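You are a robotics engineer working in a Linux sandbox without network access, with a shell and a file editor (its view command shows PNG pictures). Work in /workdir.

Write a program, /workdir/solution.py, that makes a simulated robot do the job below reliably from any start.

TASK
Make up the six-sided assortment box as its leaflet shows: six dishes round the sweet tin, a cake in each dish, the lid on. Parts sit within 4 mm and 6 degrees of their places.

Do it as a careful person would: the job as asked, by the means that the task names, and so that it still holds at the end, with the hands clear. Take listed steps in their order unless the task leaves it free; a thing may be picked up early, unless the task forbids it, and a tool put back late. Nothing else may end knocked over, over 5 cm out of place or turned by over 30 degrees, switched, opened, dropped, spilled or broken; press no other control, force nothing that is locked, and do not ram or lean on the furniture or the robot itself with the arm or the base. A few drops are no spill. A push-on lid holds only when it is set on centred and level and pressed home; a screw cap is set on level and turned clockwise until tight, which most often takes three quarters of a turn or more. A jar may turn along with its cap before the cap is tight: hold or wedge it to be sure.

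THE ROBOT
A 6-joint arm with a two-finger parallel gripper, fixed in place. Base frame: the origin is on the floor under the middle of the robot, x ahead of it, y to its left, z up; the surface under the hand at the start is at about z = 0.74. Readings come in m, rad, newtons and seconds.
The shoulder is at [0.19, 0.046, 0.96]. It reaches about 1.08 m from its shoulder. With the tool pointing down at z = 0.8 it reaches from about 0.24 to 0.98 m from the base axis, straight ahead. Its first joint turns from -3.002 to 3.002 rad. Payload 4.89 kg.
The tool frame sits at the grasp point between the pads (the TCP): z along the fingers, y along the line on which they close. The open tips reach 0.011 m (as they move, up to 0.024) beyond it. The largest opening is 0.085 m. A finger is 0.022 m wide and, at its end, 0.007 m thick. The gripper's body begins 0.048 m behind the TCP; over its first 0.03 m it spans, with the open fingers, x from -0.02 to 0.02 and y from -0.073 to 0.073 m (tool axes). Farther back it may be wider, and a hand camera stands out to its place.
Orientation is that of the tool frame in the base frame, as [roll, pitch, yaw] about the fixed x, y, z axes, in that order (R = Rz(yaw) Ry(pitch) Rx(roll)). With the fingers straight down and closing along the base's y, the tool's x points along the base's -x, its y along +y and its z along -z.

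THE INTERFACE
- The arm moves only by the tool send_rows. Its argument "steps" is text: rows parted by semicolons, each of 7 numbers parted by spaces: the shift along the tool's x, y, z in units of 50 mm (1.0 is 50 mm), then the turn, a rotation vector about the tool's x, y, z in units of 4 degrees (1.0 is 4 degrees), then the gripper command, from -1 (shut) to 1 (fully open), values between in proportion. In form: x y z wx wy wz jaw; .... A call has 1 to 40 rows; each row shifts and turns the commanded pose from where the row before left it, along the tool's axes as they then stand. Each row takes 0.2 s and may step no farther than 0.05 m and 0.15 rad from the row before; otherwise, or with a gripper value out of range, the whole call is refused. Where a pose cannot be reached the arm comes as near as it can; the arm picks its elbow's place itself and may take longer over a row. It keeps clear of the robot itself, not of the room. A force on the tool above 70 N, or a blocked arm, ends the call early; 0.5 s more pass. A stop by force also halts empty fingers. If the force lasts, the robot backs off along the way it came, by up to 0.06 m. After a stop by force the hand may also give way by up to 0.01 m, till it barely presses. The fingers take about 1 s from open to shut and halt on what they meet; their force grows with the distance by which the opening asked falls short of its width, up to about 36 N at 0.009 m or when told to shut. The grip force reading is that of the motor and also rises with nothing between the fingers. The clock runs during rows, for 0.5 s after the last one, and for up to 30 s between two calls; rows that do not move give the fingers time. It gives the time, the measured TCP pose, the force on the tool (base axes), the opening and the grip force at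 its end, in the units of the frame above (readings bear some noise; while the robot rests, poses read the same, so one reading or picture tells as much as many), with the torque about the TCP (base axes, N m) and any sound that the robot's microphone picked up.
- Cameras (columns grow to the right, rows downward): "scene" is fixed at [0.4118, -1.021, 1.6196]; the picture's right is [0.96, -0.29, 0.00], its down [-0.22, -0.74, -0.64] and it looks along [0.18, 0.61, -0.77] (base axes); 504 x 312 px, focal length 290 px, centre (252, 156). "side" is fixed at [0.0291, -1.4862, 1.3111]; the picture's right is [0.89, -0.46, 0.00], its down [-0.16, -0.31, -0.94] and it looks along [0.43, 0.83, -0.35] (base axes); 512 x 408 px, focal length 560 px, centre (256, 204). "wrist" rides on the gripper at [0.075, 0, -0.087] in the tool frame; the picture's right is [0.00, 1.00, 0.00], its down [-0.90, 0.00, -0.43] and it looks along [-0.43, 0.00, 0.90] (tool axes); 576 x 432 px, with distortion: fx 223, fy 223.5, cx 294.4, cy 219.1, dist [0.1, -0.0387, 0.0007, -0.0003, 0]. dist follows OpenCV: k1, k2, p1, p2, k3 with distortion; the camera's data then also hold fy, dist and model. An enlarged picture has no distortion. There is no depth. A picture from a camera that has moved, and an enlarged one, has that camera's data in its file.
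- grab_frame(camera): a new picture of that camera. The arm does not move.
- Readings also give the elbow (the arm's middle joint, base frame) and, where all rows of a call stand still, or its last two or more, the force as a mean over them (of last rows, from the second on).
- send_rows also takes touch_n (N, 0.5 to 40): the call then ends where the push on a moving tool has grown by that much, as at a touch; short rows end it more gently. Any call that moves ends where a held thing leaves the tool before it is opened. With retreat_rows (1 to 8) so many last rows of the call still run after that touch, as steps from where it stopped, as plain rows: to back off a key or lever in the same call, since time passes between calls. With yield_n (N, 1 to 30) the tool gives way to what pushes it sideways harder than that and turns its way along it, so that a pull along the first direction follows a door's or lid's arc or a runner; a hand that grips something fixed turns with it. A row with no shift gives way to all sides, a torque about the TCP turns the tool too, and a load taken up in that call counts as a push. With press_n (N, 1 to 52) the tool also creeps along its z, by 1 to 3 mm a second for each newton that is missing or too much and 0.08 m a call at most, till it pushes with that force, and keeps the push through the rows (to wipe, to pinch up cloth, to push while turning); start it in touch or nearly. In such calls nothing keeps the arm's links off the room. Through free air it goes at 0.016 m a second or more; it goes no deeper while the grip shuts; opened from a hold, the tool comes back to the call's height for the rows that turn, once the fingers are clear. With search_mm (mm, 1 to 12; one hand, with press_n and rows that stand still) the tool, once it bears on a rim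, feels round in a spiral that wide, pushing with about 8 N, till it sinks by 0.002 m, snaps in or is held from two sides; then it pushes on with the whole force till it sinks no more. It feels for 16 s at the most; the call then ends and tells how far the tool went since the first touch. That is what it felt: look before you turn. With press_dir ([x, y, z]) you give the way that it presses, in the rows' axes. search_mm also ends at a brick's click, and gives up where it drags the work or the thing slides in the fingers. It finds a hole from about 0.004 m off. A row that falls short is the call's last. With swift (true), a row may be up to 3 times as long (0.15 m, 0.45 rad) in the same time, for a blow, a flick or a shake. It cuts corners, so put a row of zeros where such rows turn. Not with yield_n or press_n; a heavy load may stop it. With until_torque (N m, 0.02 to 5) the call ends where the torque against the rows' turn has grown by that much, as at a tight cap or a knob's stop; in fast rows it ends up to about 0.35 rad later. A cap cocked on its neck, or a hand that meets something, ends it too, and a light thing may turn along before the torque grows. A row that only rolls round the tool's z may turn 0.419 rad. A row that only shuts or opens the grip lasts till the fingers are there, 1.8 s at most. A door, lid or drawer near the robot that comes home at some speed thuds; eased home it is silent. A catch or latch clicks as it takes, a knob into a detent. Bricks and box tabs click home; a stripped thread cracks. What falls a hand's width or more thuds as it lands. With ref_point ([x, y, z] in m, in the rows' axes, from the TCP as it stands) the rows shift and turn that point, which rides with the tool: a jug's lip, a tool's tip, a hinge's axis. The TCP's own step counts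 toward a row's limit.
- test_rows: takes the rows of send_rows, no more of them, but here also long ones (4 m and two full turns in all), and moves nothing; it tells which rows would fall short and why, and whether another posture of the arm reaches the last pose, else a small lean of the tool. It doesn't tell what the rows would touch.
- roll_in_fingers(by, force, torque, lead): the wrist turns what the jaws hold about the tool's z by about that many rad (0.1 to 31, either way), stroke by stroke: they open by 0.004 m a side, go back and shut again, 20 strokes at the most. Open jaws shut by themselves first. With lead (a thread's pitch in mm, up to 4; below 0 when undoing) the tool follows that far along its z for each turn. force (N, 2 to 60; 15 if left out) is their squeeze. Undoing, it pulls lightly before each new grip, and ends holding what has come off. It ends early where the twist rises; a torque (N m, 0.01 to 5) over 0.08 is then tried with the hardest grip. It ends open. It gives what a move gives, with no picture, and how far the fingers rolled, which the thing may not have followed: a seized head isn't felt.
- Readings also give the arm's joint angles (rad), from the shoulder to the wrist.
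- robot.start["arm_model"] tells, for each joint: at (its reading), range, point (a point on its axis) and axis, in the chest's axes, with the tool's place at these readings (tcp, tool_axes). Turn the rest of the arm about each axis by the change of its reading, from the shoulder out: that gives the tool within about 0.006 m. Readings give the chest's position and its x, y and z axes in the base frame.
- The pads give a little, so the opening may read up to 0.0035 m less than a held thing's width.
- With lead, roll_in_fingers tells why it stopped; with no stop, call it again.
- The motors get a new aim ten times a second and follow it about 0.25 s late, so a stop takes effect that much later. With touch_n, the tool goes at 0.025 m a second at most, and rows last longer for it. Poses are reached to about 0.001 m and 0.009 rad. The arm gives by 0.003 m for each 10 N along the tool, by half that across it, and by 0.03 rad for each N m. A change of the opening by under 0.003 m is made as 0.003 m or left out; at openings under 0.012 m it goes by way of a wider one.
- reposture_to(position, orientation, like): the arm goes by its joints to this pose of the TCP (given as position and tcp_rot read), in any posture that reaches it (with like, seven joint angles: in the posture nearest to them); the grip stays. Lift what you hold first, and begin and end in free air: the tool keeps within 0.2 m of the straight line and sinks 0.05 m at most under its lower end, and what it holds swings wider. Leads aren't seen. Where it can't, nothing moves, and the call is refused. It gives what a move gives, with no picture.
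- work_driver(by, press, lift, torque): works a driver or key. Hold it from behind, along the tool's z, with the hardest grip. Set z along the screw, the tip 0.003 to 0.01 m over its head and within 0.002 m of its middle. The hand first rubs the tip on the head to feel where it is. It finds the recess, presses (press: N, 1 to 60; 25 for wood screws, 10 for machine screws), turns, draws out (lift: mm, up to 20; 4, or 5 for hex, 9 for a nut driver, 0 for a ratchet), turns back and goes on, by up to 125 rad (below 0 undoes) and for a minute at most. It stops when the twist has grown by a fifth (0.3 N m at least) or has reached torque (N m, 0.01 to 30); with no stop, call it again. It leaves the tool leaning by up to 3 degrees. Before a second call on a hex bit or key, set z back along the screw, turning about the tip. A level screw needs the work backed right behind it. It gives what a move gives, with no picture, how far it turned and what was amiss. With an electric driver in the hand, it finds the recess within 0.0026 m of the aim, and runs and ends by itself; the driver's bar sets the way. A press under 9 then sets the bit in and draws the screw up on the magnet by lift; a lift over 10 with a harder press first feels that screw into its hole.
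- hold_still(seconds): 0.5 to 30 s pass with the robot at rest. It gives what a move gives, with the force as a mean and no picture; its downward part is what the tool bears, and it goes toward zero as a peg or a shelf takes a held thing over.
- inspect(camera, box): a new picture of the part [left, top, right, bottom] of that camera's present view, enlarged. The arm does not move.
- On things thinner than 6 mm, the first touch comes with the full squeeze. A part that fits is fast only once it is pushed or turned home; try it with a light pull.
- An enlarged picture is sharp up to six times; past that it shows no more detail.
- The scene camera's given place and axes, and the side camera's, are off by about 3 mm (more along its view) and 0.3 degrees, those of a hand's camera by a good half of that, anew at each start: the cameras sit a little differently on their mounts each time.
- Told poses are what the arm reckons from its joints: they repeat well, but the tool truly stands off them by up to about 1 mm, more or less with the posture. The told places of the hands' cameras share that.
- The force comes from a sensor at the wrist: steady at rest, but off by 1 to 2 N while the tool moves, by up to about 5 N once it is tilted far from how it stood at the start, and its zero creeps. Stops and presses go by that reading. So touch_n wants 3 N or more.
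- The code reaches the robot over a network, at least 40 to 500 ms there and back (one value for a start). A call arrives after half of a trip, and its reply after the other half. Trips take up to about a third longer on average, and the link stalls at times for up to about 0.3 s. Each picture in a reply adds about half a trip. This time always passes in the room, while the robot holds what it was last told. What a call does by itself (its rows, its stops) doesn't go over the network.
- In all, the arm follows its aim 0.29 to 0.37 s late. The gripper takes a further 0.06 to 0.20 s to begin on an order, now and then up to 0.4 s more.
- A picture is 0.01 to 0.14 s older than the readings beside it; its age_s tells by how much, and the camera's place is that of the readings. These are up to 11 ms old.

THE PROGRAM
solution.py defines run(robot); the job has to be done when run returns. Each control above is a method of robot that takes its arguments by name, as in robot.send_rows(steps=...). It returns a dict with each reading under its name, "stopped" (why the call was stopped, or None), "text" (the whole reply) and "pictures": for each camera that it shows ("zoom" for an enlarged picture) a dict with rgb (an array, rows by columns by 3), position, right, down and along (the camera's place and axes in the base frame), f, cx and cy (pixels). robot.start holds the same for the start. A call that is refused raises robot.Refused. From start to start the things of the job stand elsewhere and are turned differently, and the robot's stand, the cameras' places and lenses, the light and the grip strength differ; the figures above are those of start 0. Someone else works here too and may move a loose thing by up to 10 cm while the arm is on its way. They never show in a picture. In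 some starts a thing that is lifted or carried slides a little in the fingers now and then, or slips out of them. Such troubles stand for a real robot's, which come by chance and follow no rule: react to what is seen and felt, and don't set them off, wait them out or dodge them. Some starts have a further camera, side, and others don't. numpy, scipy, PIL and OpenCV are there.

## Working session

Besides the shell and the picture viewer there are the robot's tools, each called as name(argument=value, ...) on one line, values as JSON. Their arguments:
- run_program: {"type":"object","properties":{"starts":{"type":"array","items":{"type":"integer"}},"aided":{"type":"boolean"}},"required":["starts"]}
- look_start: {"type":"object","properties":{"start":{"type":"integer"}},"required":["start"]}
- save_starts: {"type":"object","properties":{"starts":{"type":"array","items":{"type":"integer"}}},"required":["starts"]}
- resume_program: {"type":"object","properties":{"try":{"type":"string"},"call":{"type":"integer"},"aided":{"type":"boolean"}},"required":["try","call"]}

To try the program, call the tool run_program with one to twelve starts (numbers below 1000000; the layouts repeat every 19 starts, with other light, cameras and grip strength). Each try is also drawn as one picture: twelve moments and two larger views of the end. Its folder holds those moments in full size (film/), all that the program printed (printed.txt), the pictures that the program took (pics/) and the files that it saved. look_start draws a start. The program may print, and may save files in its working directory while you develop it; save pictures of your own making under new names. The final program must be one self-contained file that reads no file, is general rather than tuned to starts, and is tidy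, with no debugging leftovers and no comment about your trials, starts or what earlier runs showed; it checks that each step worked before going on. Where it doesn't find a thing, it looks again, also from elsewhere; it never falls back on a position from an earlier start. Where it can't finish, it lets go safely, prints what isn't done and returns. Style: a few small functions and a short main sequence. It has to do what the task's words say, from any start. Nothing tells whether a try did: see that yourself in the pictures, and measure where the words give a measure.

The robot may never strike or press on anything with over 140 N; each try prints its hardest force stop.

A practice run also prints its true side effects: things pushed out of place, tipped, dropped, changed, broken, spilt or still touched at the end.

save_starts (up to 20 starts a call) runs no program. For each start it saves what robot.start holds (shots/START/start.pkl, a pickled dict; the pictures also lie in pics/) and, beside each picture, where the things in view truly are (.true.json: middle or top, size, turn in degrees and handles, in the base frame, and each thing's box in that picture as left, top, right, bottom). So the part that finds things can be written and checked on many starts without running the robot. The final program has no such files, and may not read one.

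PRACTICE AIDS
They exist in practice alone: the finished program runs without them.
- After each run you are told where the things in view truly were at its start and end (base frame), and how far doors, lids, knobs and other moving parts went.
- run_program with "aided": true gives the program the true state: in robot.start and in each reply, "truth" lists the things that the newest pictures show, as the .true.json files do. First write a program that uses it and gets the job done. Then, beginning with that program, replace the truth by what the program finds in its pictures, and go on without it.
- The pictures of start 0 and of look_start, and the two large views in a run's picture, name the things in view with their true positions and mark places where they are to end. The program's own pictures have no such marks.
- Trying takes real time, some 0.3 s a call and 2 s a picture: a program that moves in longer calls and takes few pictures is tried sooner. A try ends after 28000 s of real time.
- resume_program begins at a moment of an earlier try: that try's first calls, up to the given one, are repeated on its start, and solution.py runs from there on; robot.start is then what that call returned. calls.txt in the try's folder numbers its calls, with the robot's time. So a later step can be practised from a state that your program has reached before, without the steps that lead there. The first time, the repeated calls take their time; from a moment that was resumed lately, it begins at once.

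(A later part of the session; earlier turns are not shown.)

```bash
cd /workdir && wc -l src/*.py dev/debug.py && cat src/a_shapes.py src/b_vision.py
```

```text
  145 src/a_shapes.py
  308 src/b_vision.py
  197 src/c_arm.py
  222 src/d_bench.py
  263 src/e_steps.py
   92 dev/debug.py
 1227 total
"""Makes up the six-sided assortment box: dishes, tin, cakes and lid, in the leaflet's order.

Everything is found with the wrist camera: roughly by colour and outline in top-down maps, then
exactly by fitting each part's edges. Lengths are in metres, angles in radians, base frame.
"""
import contextlib
import itertools
import math
from collections import namedtuple

import cv2
import numpy as np
from scipy.ndimage import gaussian_filter1d
from scipy.optimize import least_squares
from scipy.spatial.transform import Rotation

TABLE = 0.74
UP = np.array([0.0, 0.0, 1.0])
SIXTH = math.pi / 3


class Trouble(Exception):
    """A step did not work out; the text says how."""


# ---------------------------------------------------------------- geometry

def turn(vector):
    return Rotation.from_rotvec(vector).as_matrix()


def wrap(angle, period=2 * math.pi):
    return (angle + period / 2) % period - period / 2


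def bearing(angle):
    return np.stack([np.cos(angle), np.sin(angle), np.zeros_like(angle)], -1)


def apart(a, b):
    return math.hypot(a[0] - b[0], a[1] - b[1])


def regular(sides, apothem):
    """Corners of a regular polygon that has a side facing +x."""
    return bearing((np.arange(sides) - 0.5) * 2 * math.pi / sides) * apothem / math.cos(math.pi / sides)


def side_normals(corners):
    sides = np.roll(corners, -1, 0) - corners
    return np.cross(sides, UP) / np.linalg.norm(sides, axis=1)[:, None]


def outside(corners, points):
    """How far the points lie outside a convex polygon, seen from above (below 0: inside)."""
    normals = side_normals(corners)
    return (points @ normals.T - (normals * corners).sum(1)).max(-1)


# ---------------------------------------------------------------- the parts

# Short pieces of edge. Each has several possible places (point), one for every step of the part's
# profile; the one that lies farthest out for the camera is the one that shows.
Edges = namedtuple('Edges', 'point outward stretch')
Shape = namedtuple('Shape', 'outline size face top period edges channel tones')


def edge_pieces(corners, profile, length, inner=False):
    """Pieces along a polygon; profile lists (inset, height)."""
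    pieces = []
    for a, b, normal in zip(corners, np.roll(corners, -1, 0), side_normals(corners)):
        side = np.linalg.norm(b - a)
        used = side - 0.016 if side > 0.02 else side
        count = max(1, round(used / length))
        for offset in (np.arange(count) + 0.5 - count / 2) * used / count:
            middle = (a + b) / 2 + (b - a) / side * offset
            pieces.append(([middle - normal * inset + UP * z for inset, z in profile],
                           -normal if inner else normal, (b - a) / side * used / count))
    return pieces


def make_shape(outline, face, top, period, pieces, channel, tones):
    edges = Edges(*(np.array(column) for column in zip(*pieces)))
    return Shape(outline, np.linalg.norm(outline, axis=1).max(), face, top, period, edges, np.float32(channel), tones)


def round_shape(radius, face, top, profile, channel, tones, period=0.0):
    outline = regular(24, radius)
    return make_shape(outline, face, top, period, edge_pieces(outline, profile, 1), channel, tones)


WEDGE = np.array([[0.0382, -0.0616, 0], [0.0382, 0.0616, 0], [-0.0382, 0.0175, 0], [-0.0382, -0.0175, 0]])
WALL = 0.003
FLOOR = 0.005                           # of the base
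FLARE = 0.122                           # a dish's walls lean outward by this angle
CAKES = ('lotus', 'mung', 'taro')       # anticlockwise, from the side that faces the leaflet
SHAPES = {
    'base': make_shape(regular(6, 0.118), 0.018, 0.025, SIXTH,
                       edge_pieces(regular(6, 0.118), [(0, 0), (0, 0.012), (0.006, 0.021), (0.0075, 0.025)], 0.01),
                       (1, -1, 0), {'red': 1}),
    'dish': make_shape(WEDGE, 0.019, 0.019, 2 * math.pi,
                       edge_pieces(WEDGE, [(0, 0.019)], 0.006) + edge_pieces(WEDGE, [(WALL, 0.019)], 0.006, True),
                       (0.3, 0.4, 0.3), {'pale': 1, 'carton': 1, 'grey': 1}),
    'lid': make_shape(regular(6, 0.1157), 0.050, 0.050, SIXTH,
                      edge_pieces(regular(6, 0.1157), [(0, 0.050)], 0.015), (5, -4, 0), {}),
    'knob': round_shape(0.013, 0.074, 0.076, [(0.0025, 0.052), (0, 0.062), (0, 0.074)], (0, 1, -1), {'gold': 1}),
    'tin': round_shape(0.029, 0.044, 0.044, [(0.001, 0.001), (0, 0.034), (0, 0.043)], (1, 0, -0.6),
                       {'gold': 1, 'veiled gold': 1, 'pale': 0.5, 'carton': 0.5, 'grey': 0.4}),
    **{kind: round_shape(0.021, 0.029, 0.030, [(0.001, 0), (0, 0.010), (0, 0.028)],
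                         (0, -1, 1) if kind == 'taro' else (0, 1, -1), {kind: 1}, SIXTH) for kind in CAKES},
}


class Thing(namedtuple('Thing', 'kind p R')):
    """A part with the place of the middle of its foot and its axes."""

    @classmethod
    def upright(cls, kind, p, yaw=0.0):
        return cls(kind, np.array(p, float), turn(UP * yaw))

    shape = property(lambda self: SHAPES[self.kind])
    yaw = property(lambda self: math.atan2(self.R[1, 0] - self.R[0, 1], self.R[0, 0] + self.R[1, 1]))
    tilt = property(lambda self: math.acos(min(1.0, self.R[2, 2])))
    outline = property(lambda self: self.place(self.shape.outline) * [1, 1, 0])
    top = property(lambda self: self.body()[:, 2].max())

    def place(self, points):
        return self.p + np.asarray(points) @ self.R.T

    def body(self, margin=0.0):
        """Corners of a prism round the part."""
        outline = self.shape.outline * (1 + margin / np.linalg.norm(self.shape.outline, axis=1, keepdims=True))
        return self.place(np.concatenate([outline - UP * margin, outline + UP * (self.shape.top + margin)]))

    def nudged(self, change):
        """The part shifted and turned in its own axes."""
        return Thing(self.kind, self.place(change[:3]), self.R @ turn(change[3:6]))

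    def seen_from(self, frame):
        """The part in the axes of a frame: anything that has a place p and axes R."""
        return Thing(self.kind, frame.R.T @ (self.p - frame.p), frame.R.T @ self.R)

    def carried(self, frame):
        """The reverse of seen_from."""
        return Thing(self.kind, frame.p + frame.R @ self.p, frame.R @ self.R)


# ---------------------------------------------------------------- pictures

# Colours as (log red/green, log blue/green), counted from the table's own colour.
TONES = {'table': (0.0, 0.0), 'pale': (0.24, 0.02), 'grey': (0.19, 0.17), 'carton': (0.34, -0.16),
         'red': (1.1, 0.08), 'lotus': (0.53, -0.56), 'mung': (0.06, -0.38), 'taro': (0.42, 0.42),
         'gold': (0.38, -0.92), 'veiled gold': (0.34, -0.42)}


def chroma(rgb):
    light = np.log(cv2.GaussianBlur(rgb.astype(np.float32), (0, 0), 0.8) + 12)
    return light[..., [0, 2]] - light[..., [1]]


def table_tone(pictures):
    """The colour of the green table top in this light."""
    tones = np.concatenate([chroma(picture['rgb']).reshape(-1, 2) for picture in pictures])
    return np.median(tones[(tones[:, 0] < -0.1) & (abs(tones[:, 1] + 0.15) < 0.17)], 0)


class View:
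    """An undistorted picture. mount is the camera's offset and turn from its told place."""

    def __init__(self, picture, tone, mount):
        self.rgb = picture['rgb'].astype(np.float32)
        self.told = np.array(picture['position'])
        self.told_axes = Rotation.from_matrix(np.array([picture[k] for k in ('right', 'down', 'along')]).T).as_matrix()
        self.f, self.middle = picture['f'], np.array([picture['cx'], picture['cy']]) - 0.5
        self.remount(mount)
        offsets = (chroma(picture['rgb']) - tone)[..., None, :] - np.float32(list(TONES.values()))
        self.tone = (offsets ** 2).sum(-1).argmin(-1)
        self.clear = self.clear_of_hand()

    def remount(self, mount):
        self.eye, self.axes = self.told + self.told_axes @ mount[:3], self.told_axes @ turn(mount[3:])

    def clear_of_hand(self):
        """1 where neither the black gripper nor a blank margin fills the picture."""
        rows = (np.arange(len(self.rgb))[:, None] - self.middle[1]) / self.f
        dark = (cv2.blur(self.rgb, (3, 3)).max(2) < 52) & (rows > 0.06)
        dark = cv2.morphologyEx(dark.astype(np.uint8), cv2.MORPH_OPEN, np.ones((5, 5), np.uint8))
        dark = cv2.dilate(dark, np.ones((2 * round(0.012 * self.f) + 1,) * 2, np.uint8))
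        return np.float32((dark == 0) & self.rgb.any(2))

    def pixels(self, points):
        local = (points - self.eye) @ self.axes
        return self.middle + self.f * local[..., :2] / np.maximum(local[..., 2:], 1e-3)

    def hide(self, points):
        """Takes a convex body that is in the way out of the view."""
        corners = cv2.convexHull(np.int32(self.pixels(points).clip(-9999, 9999)))
        cv2.fillConvexPoly(self.clear, corners, 0)

    def mask(self, tones):
        return np.float32([tones.get(name, 0) for name in TONES])[self.tone]


def sample(image, pixels):
    flat = np.float32(np.clip(pixels, -9, 9999)).reshape(len(pixels), -1, 2)
    return cv2.remap(image, flat, None, cv2.INTER_LINEAR).reshape(pixels.shape[:-1])


def level_grid(middle, span, cell, z):
    """Points of a square map at the height z; rows run along y, columns along x."""
    steps = np.arange(-round(span / cell), round(span / cell) + 1) * cell
    x, y = np.meshgrid(middle[0] + steps, middle[1] + steps)
    return np.stack([x, y, np.full_like(x, z)], -1)


def tone_maps(views, tones, grid):
    """For each view: where the grid shows one of the tones, and where it shows at all."""
    pixels = [view.pixels(grid) for view in views]
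    seen = np.array([sample(view.clear, at) > 0.9 for view, at in zip(views, pixels)], np.float32)
    return np.array([sample(view.mask(tones), at) for view, at in zip(views, pixels)]) * seen, seen


def best_matches(kind, grid, score, least, spacing=0.9):
    """The places and turns on a map where the part scores best. score makes a map of scores from a
    patch that tells how far each cell lies outside the part."""
    shape = SHAPES[kind]
    patch = level_grid((0, 0), 1.25 * shape.size + 0.008, grid[0, 1, 0] - grid[0, 0, 0], 0)
    yaws = np.arange(0, shape.period, math.radians(5)) if len(shape.outline) <= 6 else [0.0]
    best, best_yaw = np.full(grid.shape[:2], -1.0), np.zeros(grid.shape[:2])
    for yaw in yaws:
        scores = score(outside(shape.outline @ turn(UP * yaw).T, patch))
        best_yaw[scores > best], best = yaw, np.maximum(best, scores)
    found = []
    while best.max() > least and len(found) < 12:
        at = np.unravel_index(best.argmax(), best.shape)
        found.append(Thing.upright(kind, grid[at] - UP * shape.face, best_yaw[at]))
        best[np.linalg.norm(grid - grid[at], axis=-1) < spacing * shape.size] = -1
    return found


def spot(views, kind, middle, span, cell, hidden=(), foot=TABLE, least=0.55, tones=None):
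    """Rough places of the parts of one kind, best first. The polygons in hidden count as unseen."""
    shape = SHAPES[kind]
    grid = level_grid(middle, span, cell, foot + shape.face)
    hits, seen = tone_maps(views, tones or shape.tones, grid)
    share, seen = hits.sum(0) / np.maximum(seen.sum(0), 1), seen.max(0)
    for polygon in hidden:
        seen[outside(polygon, grid) < 0.002] = 0
    ring = max(0.008, 0.22 * shape.size)

    def mean_in(region):
        kernel = np.float32(region) / region.sum()
        total, cover = (cv2.filter2D(m, -1, kernel, borderType=cv2.BORDER_CONSTANT) for m in (share * seen, seen))
        return total / np.maximum(cover, 0.4)

    return best_matches(kind, grid, lambda depth: mean_in(depth < 0) - mean_in((depth > 0) & (depth < ring)), least)


def spot_rims(view, middle, span, foot, packed):
    """Rough places of dishes by their bright rims, whatever they lie on. Packed dishes are left out."""
    cell = 0.0015
    grid = level_grid(middle, span, cell, foot + SHAPES['dish'].face)
    allowed = view.mask(SHAPES['dish'].tones) * view.clear
    for dish in packed:
        corners = np.int32(view.pixels(dish.place(0.975 * WEDGE + UP * dish.shape.face)))
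        cv2.polylines(allowed, [corners], True, 0, math.ceil(0.006 * view.f / np.linalg.norm(view.eye - dish.p)))
    light = sample(cv2.blur(view.rgb.mean(2), (3, 3)), view.pixels(grid))
    ridges = cv2.morphologyEx(light, cv2.MORPH_TOPHAT, np.ones((5, 5))) > 0.05 * light
    ridges &= sample(allowed, view.pixels(grid)) > 0.5
    near = np.exp(-(cv2.distanceTransform(np.uint8(~ridges), cv2.DIST_L2, 3) * cell / 0.004) ** 2)

    def score(depth):
        rim = np.float32(abs(depth + WALL / 2) < cell / 2)
        return cv2.filter2D(near, -1, rim / rim.sum(), borderType=cv2.BORDER_CONSTANT)

    return best_matches('dish', grid, score, 0.35, 0.25)


def opened(mask, size):
    disc = cv2.getStructuringElement(cv2.MORPH_ELLIPSE, (size, size))
    return cv2.morphologyEx(np.uint8(mask), cv2.MORPH_OPEN, disc) > 0


def grown(mask, size):
    return cv2.dilate(np.uint8(mask), cv2.getStructuringElement(cv2.MORPH_ELLIPSE, (size, size))) > 0


def hull(points):
    corners = cv2.approxPolyDP(cv2.convexHull(np.float32(points[:, :2])), 0.003, True)[:, 0]
    return np.c_[corners, np.zeros(len(corners))]


class TableMap:
    """Where the table is bare, and the outlines and tops of the cartons and the leaflet on it."""
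    CELL = 0.005

    def __init__(self, views, base):
        self.grid = level_grid((0.4, 0), 1.1, self.CELL, TABLE + 0.004)
        table, seen = tone_maps(views, {'table': 1}, self.grid)
        self.bare = table.max(0) > 0.5
        labels = cv2.connectedComponents(np.uint8(opened(table.sum(0) > 0.7 * seen.sum(0), 7)))[1]
        self.outline = hull(self.grid[labels == np.bincount(labels[labels > 0]).argmax()])
        edge = outside(self.outline, self.grid)
        covered = ~self.bare & (seen.max(0) > 0) & (edge < 0.06) & (outside(base.outline, self.grid) > 0.02)
        wide = grown(opened(covered, 17), 7) & covered
        self.tall = []
        for tone, height in (('carton', 0.095), ('pale', 0.27)):
            share = tone_maps(views, {tone: 1}, self.grid)[0].sum(0) / np.maximum(seen.sum(0), 1)
            core = opened(wide & (cv2.blur(share, (7, 7)) > 0.4), 7) & (edge < 0)
            count, labels = cv2.connectedComponents(np.uint8(grown(core, 21) & wide))
            self.tall += [(hull(self.grid[labels == label]), TABLE + height) for label in range(1, count)
                          if core[labels == label].sum() * self.CELL ** 2 > 0.01]

    def open_at(self, p):
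        return outside(self.outline, p) < 0 and all(outside(polygon, p) > 0 for polygon, _ in self.tall)


# ---------------------------------------------------------------- edge fitting

Trace = namedtuple('Trace', 'point pixel across scale shown')


def trace(view, thing, reach):
    """Looks across each piece of the part's edges, this far to both sides, for the edge in the picture."""
    edges = thing.shape.edges
    rays = edges.point - thing.R.T @ (view.eye - thing.p)
    slant = (rays * edges.outward[:, None]).sum(-1) / np.maximum(-rays[..., 2], 1e-3)
    point = edges.point[np.arange(len(rays)), slant.argmax(1)]
    at = view.pixels(thing.place(point))
    along = view.pixels(thing.place(point + edges.stretch / 2)) - view.pixels(thing.place(point - edges.stretch / 2))
    out = (view.pixels(thing.place(point + edges.outward * 1e-3)) - at) * 1e3
    across = along[:, ::-1] * [1, -1] / np.linalg.norm(along, axis=1)[:, None]
    across *= np.sign((across * out).sum(1))[:, None]
    scale = (across * out).sum(1)                                   # pixels to a metre
    limit = np.maximum(reach * scale, 1.5)[:, None]
    steps = np.arange(-4 * round(limit.max().clip(2, 60) + 2), 4 * round(limit.max().clip(2, 60) + 2) + 1) / 4
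    pixels = (at[:, None, None] + across[:, None, None] * steps[:, None, None]
              + along[:, None, None] * np.linspace(-0.45, 0.45, 11)[:, None])
    near = abs(steps) <= limit
    shown = ((sample(view.clear, pixels).min(2) > 0.9) | (abs(steps) > limit + 2)).all(1)
    fall = -4 * gaussian_filter1d(sample(view.rgb @ thing.shape.channel, pixels).mean(2), 3.5, axis=1, order=1)
    peaks = near & (fall >= np.roll(fall, 1, 1)) & (fall > np.roll(fall, -1, 1)) & (fall > 2.5)
    best = (peaks * np.sqrt(abs(fall)) * (1 - 0.3 * (steps / limit) ** 2)).argmax(1)
    good = shown & peaks.any(1)
    return Trace(point[good], (at + across * steps[best][:, None])[good], across[good], scale[good], shown.sum())


def misfit(view, thing, found):
    """Distances in millimetres from the traced edges to the part's."""
    return 1e3 * ((view.pixels(thing.place(found.point)) - found.pixel) * found.across).sum(1) / found.scale


def fit(view, guess, spread, reaches=(0.004, 0.002, 0.001), pivot=None):
    """Moves the part onto its edges in the picture. spread says, in mm and mrad, how far the guess may
    be off along and about its own axes, or the pivot's. Returns the part and the share of its visible
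    edges that fit."""
    def moved(change):
        if pivot is None:
            return guess.nudged(1e-3 * change * spread)
        return guess.seen_from(pivot).carried(pivot.nudged(1e-3 * change * spread))

    change = np.zeros(6)
    for reach in reaches:
        found = trace(view, moved(change), reach)
        for _ in range(6):
            errors = misfit(view, moved(change), found)
            slopes = np.array([misfit(view, moved(change + step), found) - errors for step in np.eye(6) / 100]).T * 100
            weighted = slopes.T * 2 / (1 + (errors / (250 * reach)) ** 2)
            change -= np.linalg.solve(weighted @ slopes + np.eye(6), weighted @ errors + change)
    thing = moved(change)
    fitting = (abs(misfit(view, thing, found)) < (1.2 if thing.kind in CAKES else 0.7)).sum()
    return thing, fitting / max(found.shown, 0.3 * len(thing.shape.edges.point))


def fit_mount(views, base):
    """How the camera sits on the hand, from views of the base with the hand turned several ways.
    Returns that, the base, and the typical misfit in millimetres."""
    spread = np.array([2, 2, 4, 3, 3, 3, 20, 20, 0, 0, 0, 100]) * 1e-3

    def settle(change):
        for view in views:
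            view.remount((change * spread)[:6])
        return base.nudged((change * spread)[6:])

    def errors(change):
        thing = settle(change)
        return np.concatenate([misfit(view, thing, found) for view, found in zip(views, traces)] + [0.3 * change])

    change = np.zeros(12)
    for reach in (0.009, 0.004, 0.002, 0.001):
        thing = settle(change)
        traces = [trace(view, thing, reach) for view in views]
        change = least_squares(errors, change, loss='soft_l1', f_scale=200 * reach).x
    thing = settle(change)
    worst = max(np.median(abs(misfit(view, thing, found))) if len(found.point) > max(8, found.shown / 2) else 9
                for view, found in zip(views, traces))
    return (change * spread)[:6], thing, worst


def read_pattern(view, cake):
    """The cake turned so that one of the six dots on its top points along x, and tilted so that
    the pattern's middle is where the picture shows it. None if no pattern shows."""
    cell, span = 0.00025, 0.024
    light = sample(view.rgb.mean(2), view.pixels(cake.place(level_grid((0, 0), span, cell, 0.029))))
    grooves = np.sqrt(np.maximum(0, cv2.GaussianBlur(light, (0, 0), 3) - cv2.GaussianBlur(light, (0, 0), 1.2)))
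    yaws = np.radians(np.arange(60))
    ring = bearing(np.arange(16) * math.pi / 8)
    dots = (0.012 * bearing(yaws[:, None] + np.arange(6) * SIXTH))[:, :, None] + 0.0034 * ring
    lines = np.concatenate([dots.reshape(60, -1, 3), np.tile(0.006 * ring, (60, 2, 1))], 1)
    middles = level_grid((0, 0), 0.005, 0.0005, 0).reshape(-1, 1, 1, 3)
    score = sample(grooves, ((middles + lines)[..., :2] + span) / cell).mean(2)
    middle, yaw = np.unravel_index(score.argmax(), score.shape)
    if score.max() < 1.2 * score[:, abs(wrap(yaws - yaws[yaw], SIXTH)) > 0.25].max():
        return None
    offset = middles[middle].ravel()
    R = turn(np.cross(UP, offset) / 0.010 * (np.linalg.norm(offset) > 0.0012))
    return Thing(cake.kind, cake.place(0.019 * (UP - R @ UP)), cake.R @ R @ turn(UP * yaws[yaw]))


def lid_yaw(view, knob):
    """The turn at which the clear lid's faint edges show best round its knob."""
    yaws = np.radians(np.arange(0, 60, 2))
    fitting = []
    for yaw in yaws:
        found = trace(view, Thing.upright('lid', knob.p, yaw), 0.0015)
        fitting.append(len(found.point) / max(found.shown, 12))
    return yaws[np.argmax(fitting)]


ON_TABLE = np.array([3, 3, 0, 0, 0, 60])        # how unsure a guess is: x, y, z and the three turns


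def settle(view, guess, ground):
    """The part as it lies near the guess, on the ground or raised by something. None if it is not there."""
    thing, share = fit(view, Thing.upright(guess.kind, [*guess.p[:2], ground], guess.yaw), ON_TABLE)
    if guess.kind == 'dish':
        raised, better = fit(view, guess, (5, 5, 15, 200, 200, 100), (0.008, 0.005, 0.003, 0.002, 0.001))
    else:
        raised, better = fit(view, guess, (4, 4, 8, 0, 0, 0), (0.006, 0.003, 0.002, 0.001))
    if raised.top > ground + guess.shape.top and (guess.kind in CAKES or better > share + 0.1):
        thing, share = raised, better
    if share < 0.6:
        return None
    if guess.kind == 'knob':
        lid = Thing.upright('lid', thing.p, lid_yaw(view, thing))
        return fit(view, lid, (0.15, 0.15, 0, 0, 0, 30), (0.002, 0.001))[0]
    return read_pattern(view, thing) if guess.kind in CAKES else thing


def share_of(view, thing, tones):
    """How much of the middle of a part's top shows in these tones."""
    points = np.linspace(0.1, 0.8, 8)[:, None, None] * thing.shape.outline + UP * thing.shape.face
    return sample(view.mask(tones), view.pixels(thing.place(points))).mean()
```

```bash
cd /workdir && cat src/c_arm.py src/d_bench.py
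```

```text
# ---------------------------------------------------------------- the arm

SHOULDER = np.array([0.06, 0.0, 0.96])          # on the first joint's axis
CAMERA = np.array([0.075, 0.0, -0.087])         # in the tool frame
WIDE = 0.085
TURNS = np.arange(24) * math.pi / 12


class Pose(namedtuple('Pose', 'p heading lean roll', defaults=(0.0, 0.0))):
    """The TCP's place. The fingers point down, leaning toward the heading, and close across it,
    along a line that rises by roll."""

    @classmethod
    def of(cls, p, R):
        return cls(p, math.atan2(-R[0, 1], R[1, 1]), math.atan2(-R[2, 0], -R[2, 2]), math.asin(R[2, 1])).unwound()

    @property
    def R(self):
        (ch, sh), (cl, sl), (cr, sr) = ((math.cos(angle), math.sin(angle)) for angle in self[1:])
        level = np.array([[ch, -sh * cr, sh * sr], [sh, ch * cr, -ch * sr], [0, sr, cr]])
        return level @ [[-cl, 0, sl], [0, 1, 0], [-sl, 0, -cl]]

    def shifted(self, by):
        return self._replace(p=self.p + by)

    def posture(self):
        """The span of upper arm and forearm, and the angle of the last joint."""
        _, y, z = self.R.T
        wrist = self.p - 0.242 * z - SHOULDER
        first = math.atan2(wrist[1], wrist[0]) - math.asin(min(1.0, 0.134 / math.hypot(*wrist[:2])))
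        side = np.array([-math.sin(first), math.cos(first), 0])
        flat = side - z * (z @ side)
        flat /= np.linalg.norm(flat)
        ahead = np.cross(z, flat)
        last = math.atan2(y @ ahead, y @ flat)
        last += 2 * math.pi * round((first - self.heading - last) / (2 * math.pi))
        return np.linalg.norm(wrist - 0.1 * ahead - 0.134 * side), last

    def unwound(self):
        """The same pose, with the heading counted so that the last joint is within half a turn."""
        return self._replace(heading=self.heading + 2 * math.pi * round(self.posture()[1] / (2 * math.pi)))

    def reachable(self, spare=0.0):
        span, last = self.posture()
        return 0.25 < span < 0.808 - spare and abs(last) < 2.98 - 15 * spare

    def within_reach(self, pull=0.0):
        """The pose drawn toward the robot by pull, and as much further as the arm needs."""
        inward = -bearing(math.atan2(self.p[1], self.p[0] - SHOULDER[0]))
        pose = self.shifted(inward * pull)
        for _ in range(4):
            pose = pose.shifted(inward * max(0.0, pose.posture()[0] - 0.808))
        return pose


def between(start, goal, step, turning=0.125):
    """Poses from start (left out) to goal."""
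    count = max(1, math.ceil(np.linalg.norm(goal.p - start.p) / step),
                math.ceil(math.dist(start[1:], goal[1:]) / turning))
    return [Pose(*(a + (b - a) * k / count for a, b in zip(start, goal))) for k in range(1, count + 1)]


def tip_reach(gap):
    """How far the fingertips lie beyond the TCP."""
    return math.sqrt(0.0571 ** 2 - (gap / 2 - 0.0049) ** 2) - 0.0325


def hand_spheres(gap):
    """The hand as balls (x, y, z, radius) in the tool frame."""
    tip, half = tip_reach(gap), gap / 2
    finger = [(x * 0.0075, half + 0.0035, tip - 0.0035, 0.0035) for x in (-1, 1)]
    finger += [(x * 0.0045, half + 0.0065, tip - back, 0.0065) for x in (-1, 1) for back in (0.011, 0.024)]
    finger += [(0, half + 0.012, tip - 0.045, 0.014), (0, 0.053, -0.045, 0.021), (0, 0.053, -0.075, 0.021)]
    middle = [(0, 0, -0.07, 0.022), (0, 0, -0.125, 0.04), (0, 0, -0.18, 0.045), (0, 0, -0.24, 0.06),
              (0.083, 0, -0.094, 0.027), (0.05, 0, -0.1, 0.02), (-0.043, 0, -0.095, 0.025)]
    return np.concatenate([finger, np.array(finger) * [1, -1, 1, 1], middle])


def prism(outline, top):
    """An upright convex body without a bottom, as planes (normal, offset)."""
    normals = side_normals(outline)
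    return np.vstack([np.c_[normals, (normals * outline).sum(1)], [*UP, top]])


def solids(thing):
    """The part as convex bodies: the walls of a hollow one, else all of it."""
    outline, top = thing.shape.outline, thing.shape.top
    bodies = [prism(outline, top)]
    if thing.kind in ('base', 'dish'):
        inward = side_normals(outline) * (0.009 if thing.kind == 'base' else WALL)
        bodies = [prism(np.array([a, b, b - step, a - step]), top)
                  for a, b, step in zip(outline, np.roll(outline, -1, 0), inward)]
    if thing.kind == 'lid':
        bodies.append(prism(SHAPES['knob'].outline, SHAPES['knob'].top))
    return [np.c_[body[:, :3] @ thing.R.T, body[:, 3] + body[:, :3] @ thing.R.T @ thing.p] for body in bodies]


class Obstacles:
    """The table, the tall things on it and some parts."""

    def __init__(self, tall, things):
        bodies = [[[*UP, TABLE - 0.002]]] + [prism(*entry) for entry in tall] + sum(map(solids, things), [])
        self.planes, self.firsts = np.concatenate(bodies), np.cumsum([0] + [len(body) for body in bodies[:-1]])

    def clearance(self, pose, spheres):
        beyond = (pose.p + spheres[:, :3] @ pose.R.T) @ self.planes[:, :3].T - self.planes[:, 3]
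        return (np.maximum.reduceat(beyond, self.firsts, axis=1) - spheres[:, 3:]).min()


def route(start, goal, spheres, obstacles, step):
    """Up, across and down: the lowest way that keeps clear, bent toward the robot if that helps."""
    margin = min(0.013, *(obstacles.clearance(pose.shifted(UP * 0.04), spheres) - 0.002 for pose in (start, goal)))
    low = max(start.p[2], goal.p[2])
    for z, pull in itertools.product(np.arange(low, max(low, 1.1) + 0.01, 0.01), (0.0, 0.06, 0.12)):
        first, last = (pose.shifted(UP * (z - pose.p[2])) for pose in (start, goal))
        across = [first] + between(first, last, step / (1 + 4 * pull))
        across = [pose.within_reach(pull * math.sin(math.pi * k / (len(across) - 1))) for k, pose in enumerate(across)]
        if all(obstacles.clearance(pose, spheres) >= margin for pose in across):
            return across + [goal]
    raise Trouble('there is no free way for the hand')


class Arm:
    """Sends poses as rows and keeps track of the commanded pose."""

    def __init__(self, robot):
        self.robot, self.gap = robot, WIDE
        self.take(robot.start, anew=True)

    def take(self, reply, anew=False):
        self.now = reply
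        self.p, self.R = np.array(reply['position'], float), Rotation.from_euler('xyz', reply['tcp_rot']).as_matrix()
        if anew:
            self.aim, self.pose = (self.p, self.R), Pose.of(self.p, self.R)

    def send(self, poses, **options):
        """Runs one row for each pose. Returns why the rows were stopped, if they were."""
        for first in range(0, len(poses), 40):
            rows = []
            for pose in poses[first:first + 40]:
                p, R = self.aim
                rows.append([*R.T @ (pose.p - p) / 0.05, *Rotation.from_matrix(R.T @ pose.R).as_rotvec(degrees=True) / 4,
                             2 * self.gap / WIDE - 1])
                self.aim, self.pose = (pose.p, pose.R), pose
            steps = '; '.join(' '.join(f'{value:.5f}' for value in row) for row in rows)
            reply = self.robot.send_rows(steps=steps, **options)
            self.take(reply, anew=bool(reply['stopped']) or 'press_n' in options)
            if reply['stopped']:
                return reply['stopped']
        return None

    def follow(self, goals, step=0.047, **options):
        poses = [self.pose]
        for goal in goals:
            poses += between(poses[-1], goal, step)
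        return self.send(poses[1:] + poses[-1:], **options)

    def move(self, goals, step=0.047):
        """A move through free air."""
        stopped = self.follow(goals, step)
        if stopped:
            raise Trouble(f'the move was stopped: {stopped}')
        self.take(self.now, anew=True)

    def grip(self, gap):
        """Opens or shuts the fingers, and returns when they have come to rest."""
        self.gap = gap
        self.send([self.pose])
        for _ in range(6):
            before = self.now['finger_gap']
            if not self.send([self.pose]) and abs(self.now['finger_gap'] - before) < 0.0008:
                return

    def holds_something(self):
        return self.now['finger_gap'] > 0.0012 and self.now['finger_force'] > 0.7

    def picture(self, points=None):
        """An undistorted wrist picture, enlarged to take in the points if there are any."""
        box = [0, 0, 576, 432]
        if points is not None:
            lens = self.robot.start['pictures']['wrist']
            local = ((points - self.p) @ self.R - CAMERA) @ np.array([[0, 1, 0], [-0.903, 0, -0.43], [-0.43, 0, 0.903]]).T
            slopes = local[:, :2] / np.maximum(local[:, 2:], 0.01)
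            square = (slopes ** 2).sum(1, keepdims=True).clip(0, 2)
            bulge = 1 + lens['dist'][0] * square + lens['dist'][1] * square ** 2
            pixels = [lens['cx'], lens['cy']] + lens['f'] * slopes * bulge
            box = [*pixels.min(0).clip(0, [556, 412]), *pixels.max(0).clip(20, [576, 432])]
        return self.robot.inspect(camera='wrist', box=[int(v) for v in box])['pictures']['zoom']

    def fingers(self):
        """The corners of each finger's end."""
        gap = self.now['finger_gap']
        corners = np.array(list(itertools.product((-0.012, 0.012), (gap / 2 - 0.001, gap / 2 + 0.012),
                                                  (tip_reach(gap) + 0.001, -0.04))))
        return [self.p + (corners * [1, side, 1]) @ self.R.T for side in (-1, 1)]


# ---------------------------------------------------------------- looking round

# Where the parts belong, in the base's axes and in the leaflet's order.
PLACES = ([Thing.upright('dish', 0.070 * bearing(k * SIXTH) + FLOOR * UP, k * SIXTH) for k in range(6)]
          + [Thing.upright('tin', FLOOR * UP)]
          + [Thing.upright(CAKES[k % 3], 0.075 * bearing(k * SIXTH) + (FLOOR + WALL) * UP, k * SIXTH) for k in range(6)]
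          + [Thing.upright('lid', 0.012 * UP)])


def disc(middle, radius, top=0.0):
    return np.concatenate([middle + regular(8, radius) + UP * z for z in (0, top)])


def azimuth(p):
    return math.atan2(p[1] - SHOULDER[1], p[0] - SHOULDER[0])


def matches(thing, other, shift=0.0025, turned=0.06):
    """Whether two parts lie alike."""
    yaw = abs(wrap(thing.yaw - other.yaw, thing.shape.period)) if thing.kind in ('dish', *CAKES) else 0
    return apart(thing.p, other.p) < shift and abs(thing.top - other.top) < 0.006 and yaw < turned


class Bench:
    """The arm, what is known about the things on the table, and the ways of finding out."""

    def __init__(self, robot):
        self.arm = Arm(robot)
        self.tone = table_tone([robot.start['pictures']['wrist']])
        self.mount = np.zeros(6)
        self.base = self.table = None
        self.loose = []         # parts that are not yet in their places
        self.packed = {}        # parts in their places, by step, in the base's axes
        self.held = None        # the part in the fingers, in the tool's axes
        self.origin = None      # where that part was taken from
        self.misses = []        # where a part seemed to be and was not

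    def in_box(self, kind=None):
        return [part.carried(self.base) for part in self.packed.values() if kind in (None, part.kind)]

    def of_kind(self, kind):
        return [thing for thing in self.loose if thing.kind == kind]

    def forget(self, thing):
        self.loose = [other for other in self.loose if other.kind != thing.kind or apart(other.p, thing.p) > 0.035]

    def note(self, thing):
        self.forget(thing)
        self.loose.append(thing)

    def missed(self, thing):
        return sum(miss.kind == thing.kind and apart(miss.p, thing.p) < 0.02 for miss in self.misses)

    def ground(self, kind, p):
        """The height at which a part stands there."""
        within = outside(self.base.outline, p) < 0
        return TABLE + within * next(place.p[2] for place in PLACES if place.kind == kind)

    def obstacles(self):
        return Obstacles(self.table.tall, [self.base, *self.loose, *self.in_box()])

    def travel(self, goal):
        spheres = hand_spheres(self.arm.gap)
        if self.held:
            rim = self.held.place(self.held.shape.edges.point[::2, 0] * [1, 1, 0])
            spheres = np.concatenate([spheres, np.c_[rim, np.zeros(len(rim))]])
        step = 0.03 if self.held else 0.042
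        self.arm.move(route(self.arm.pose, goal, spheres, self.obstacles(), step), step + 0.005)

    def view(self, points=None):
        view = View(self.arm.picture(points), self.tone, self.mount)
        for finger in self.arm.fingers():
            view.hide(finger)
        return view

    def look_over(self, middle, radius, height):
        """A view of a disc from as nearly straight above as the arm can reach."""
        obstacles, spheres, options = self.obstacles(), hand_spheres(WIDE), []
        for heading, lean in itertools.product(TURNS, (0, -0.15, -0.3, -0.45, 0.15)):
            eye = middle + UP * height - bearing(heading) * max(0, radius - (0.32 - lean) * height)
            wanted = Pose(eye - Pose(eye, heading, lean).R @ CAMERA, heading, lean).unwound()
            pose = wanted.within_reach()
            if abs(pose.posture()[1]) < 2.95 and obstacles.clearance(pose, spheres) > 0.015:
                cost = 60 * apart(pose.p, wanted.p) + 3 * abs(lean) + 0.3 * abs(pose.heading - self.arm.pose.heading)
                options.append((cost, len(options), pose))
        if not options:
            raise Trouble('the camera cannot get over the place')
        self.arm.gap = WIDE
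        self.travel(min(options)[-1])
        return self.view(disc(middle, radius, 0.03))

    def sweep(self, azimuths):
        """Wide views from high over the table."""
        arm, views = self.arm, []
        arm.gap = WIDE
        high = arm.pose.shifted(UP * (1.12 - arm.pose.p[2]))
        arm.move([pose.within_reach() for pose in between(arm.pose, high, 0.04)])
        for angle in sorted(azimuths, reverse=azimuth(arm.p) > np.mean(azimuths)):
            arm.move([Pose(SHOULDER + 0.68 * bearing(angle) + 0.16 * UP, angle + math.pi / 2, -0.15).unwound()])
            views.append(self.view())
        return views

    def find_base(self):
        """Finds the base, and learns from it how the camera sits on the hand."""
        scene = self.arm.robot.grab_frame(camera='scene')['pictures']['scene']
        seen = spot([View(scene, table_tone([scene]), np.zeros(6))], 'base', (0.5, 0), 0.7, 0.008, least=0.4)
        for azimuths in [[azimuth(base.p)] for base in seen[:1]] + [np.arange(-1.5, 1.6, 0.3)]:
            for base in spot(self.sweep(azimuths), 'base', (0.4, 0), 0.8, 0.004):
                views = []
                for turned, z in ((1.9, 0.97), (0, 0.97), (-1.9, 0.97), (-1.9, 0.87), (0, 0.87)):
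                    pose = Pose(np.array([*base.p[:2], z]), azimuth(base.p) + turned)
                    self.arm.move([pose.unwound().within_reach()])
                    views.append(self.view(disc(base.p, 0.155)))
                mount, base, error = fit_mount(views, base)
                if error < 0.6:
                    self.mount, self.base = mount, base
                    return
        raise Trouble('the base was not found')

    def refind_base(self):
        """Looks into the box from above, notes where its base stands and returns the view."""
        for radius, height in ((0.15, 0.30), (0.27, 0.42), (0.15, 0.30)):
            view = self.look_over(self.base.p, radius, height)
            base, share = fit(view, self.base, ON_TABLE)
            if share > 0.6 and radius < 0.2:
                self.base = base
                return view
            for base in spot([view], 'base', self.base.p, 0.3, 0.003, tones={**dict.fromkeys(TONES, 1), 'table': 0})[:1]:
                self.base = Thing.upright('base', base.p, self.base.yaw + wrap(base.yaw - self.base.yaw, SIXTH))
        raise Trouble('the base is not where it was')

    def review(self, newest=None):
        """Checks the latest layer of parts in the box. What is not seen in its place counts as loose
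        again, but for an older dish that something may be hiding."""
        view = self.refind_base()
        latest = PLACES[max(self.packed, default=0)].kind
        for step, part in list(self.packed.items()):
            if part.kind != latest and not {part.kind, latest} <= set(CAKES):
                continue
            part, place = part.carried(self.base), PLACES[step].carried(self.base)
            seen = settle(view, part._replace(kind='knob') if part.kind == 'lid' else part, place.p[2])
            if seen and matches(seen, place, *() if step == newest else (0.0032, 0.08)):
                self.packed[step] = seen.seen_from(self.base)
            elif seen or step == newest or part.kind != 'dish' or share_of(view, part, {'red': 1}) > 0.1:
                del self.packed[step]
                self.note(seen or part)
        return view

    def survey(self, shift=0.0):
        """Maps the table afresh and lists the loose parts."""
        inside = self.review() if self.table else None
        views = self.sweep(azimuth(self.base.p) + shift + np.arange(-2.5, 3) * 0.28)
        self.table, lids, self.loose = TableMap(views, self.base), self.of_kind('lid'), []
        for kind in ('dish', 'tin', *CAKES, 'lid'):
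            wanted = sum(place.kind == kind for step, place in enumerate(PLACES) if step not in self.packed)
            name, cell = {'lid': 'knob'}.get(kind, kind), 0.004 if kind == 'dish' else 0.003
            strays = self.locate(inside, kind, self.base.p, 0.15) if inside and wanted else []
            hidden = [thing.outline for thing in [self.base, *strays]]
            found = spot(views, name, self.table.outline.mean(0), 0.8, cell, hidden,
                         least={'knob': 0.15, 'tin': 0.35}.get(name, 0.5))
            found = [thing._replace(kind=kind) for thing in found
                     if outside(self.base.outline, thing.p) > 0 and self.table.open_at(thing.p)]
            self.loose += sorted(strays + found, key=self.missed)[:wanted]
        for lid in self.of_kind('lid'):
            if lids and apart(lid.p, lids[0].p) < 0.015 and (self.in_box('tin') or self.of_kind('tin')):
                self.note(lids[0])
            else:
                self.examine(lid)

    def locate(self, view, kind, middle, span):
        """The loose parts of one kind that a view shows round a place, exactly as they lie."""
        name, packed, foot = {'lid': 'knob'}.get(kind, kind), self.in_box(kind), self.ground(kind, middle)
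        guesses = spot([view], name, middle, span, 0.002 if kind == 'dish' else 0.001,
                       [part.outline for part in packed], foot, 0.35)[:3]
        if kind == 'dish':
            guesses += spot_rims(view, middle, span, foot + 0.01, packed)[:6]
        found = []
        for guess in guesses:
            thing = settle(view, guess, self.ground(kind, guess.p))
            if thing and not any(matches(thing, other, 0.008, 0.2 if kind == 'dish' else 1) for other in packed + found):
                found.append(thing)
        return found

    def examine(self, rough):
        """Looks at a loose part from above, more widely if it is not there. Returns it as it really
        lies, or None. Of parts that lie on each other it takes the upper one."""
        radius, height = {'lid': (0.15, 0.30), 'dish': (0.09, 0.23)}.get(rough.kind, (0.05, 0.22))
        middle, wider = rough.p, 0.0
        for _ in range(3):
            view = self.look_over(middle, radius + wider, height + wider)
            found = self.locate(view, rough.kind, middle, radius + wider + 0.02)
            self.forget(rough)
            found.sort(key=lambda thing: 5 * (thing.top - self.ground(thing.kind, thing.p)) - apart(thing.p, middle))
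            for thing in found:
                self.note(thing)
            if found and not wider and apart(found[-1].p, middle) < 0.03:
                if rough.kind == 'lid' and not self.in_box('tin'):
                    for tin in spot([view], 'tin', middle, 0.14, 0.002)[:1]:
                        self.note(tin)
                return found[-1]
            if wider and not found:
                break
            middle, wider = (found[-1].p, 0.0) if found else (middle, 0.11)
        self.misses.append(rough)
        return None

    def find(self, place):
        """The handiest loose part for a place, exactly as it lies."""
        def bother(thing):
            return (self.missed(thing), outside(self.base.outline, thing.p) > 0.04,
                    apart(thing.p, place.p) + 5 * max(0, apart(thing.p, SHOULDER) - 0.82))

        for shift in (None, 0.0, 0.14, -0.07):
            if shift is not None:
                self.survey(shift)
            known = self.of_kind(place.kind)
            thing = self.examine(min(known, key=bother)) if known else None
            if thing:
                return thing
        raise Trouble(f'no {place.kind} was found')
```

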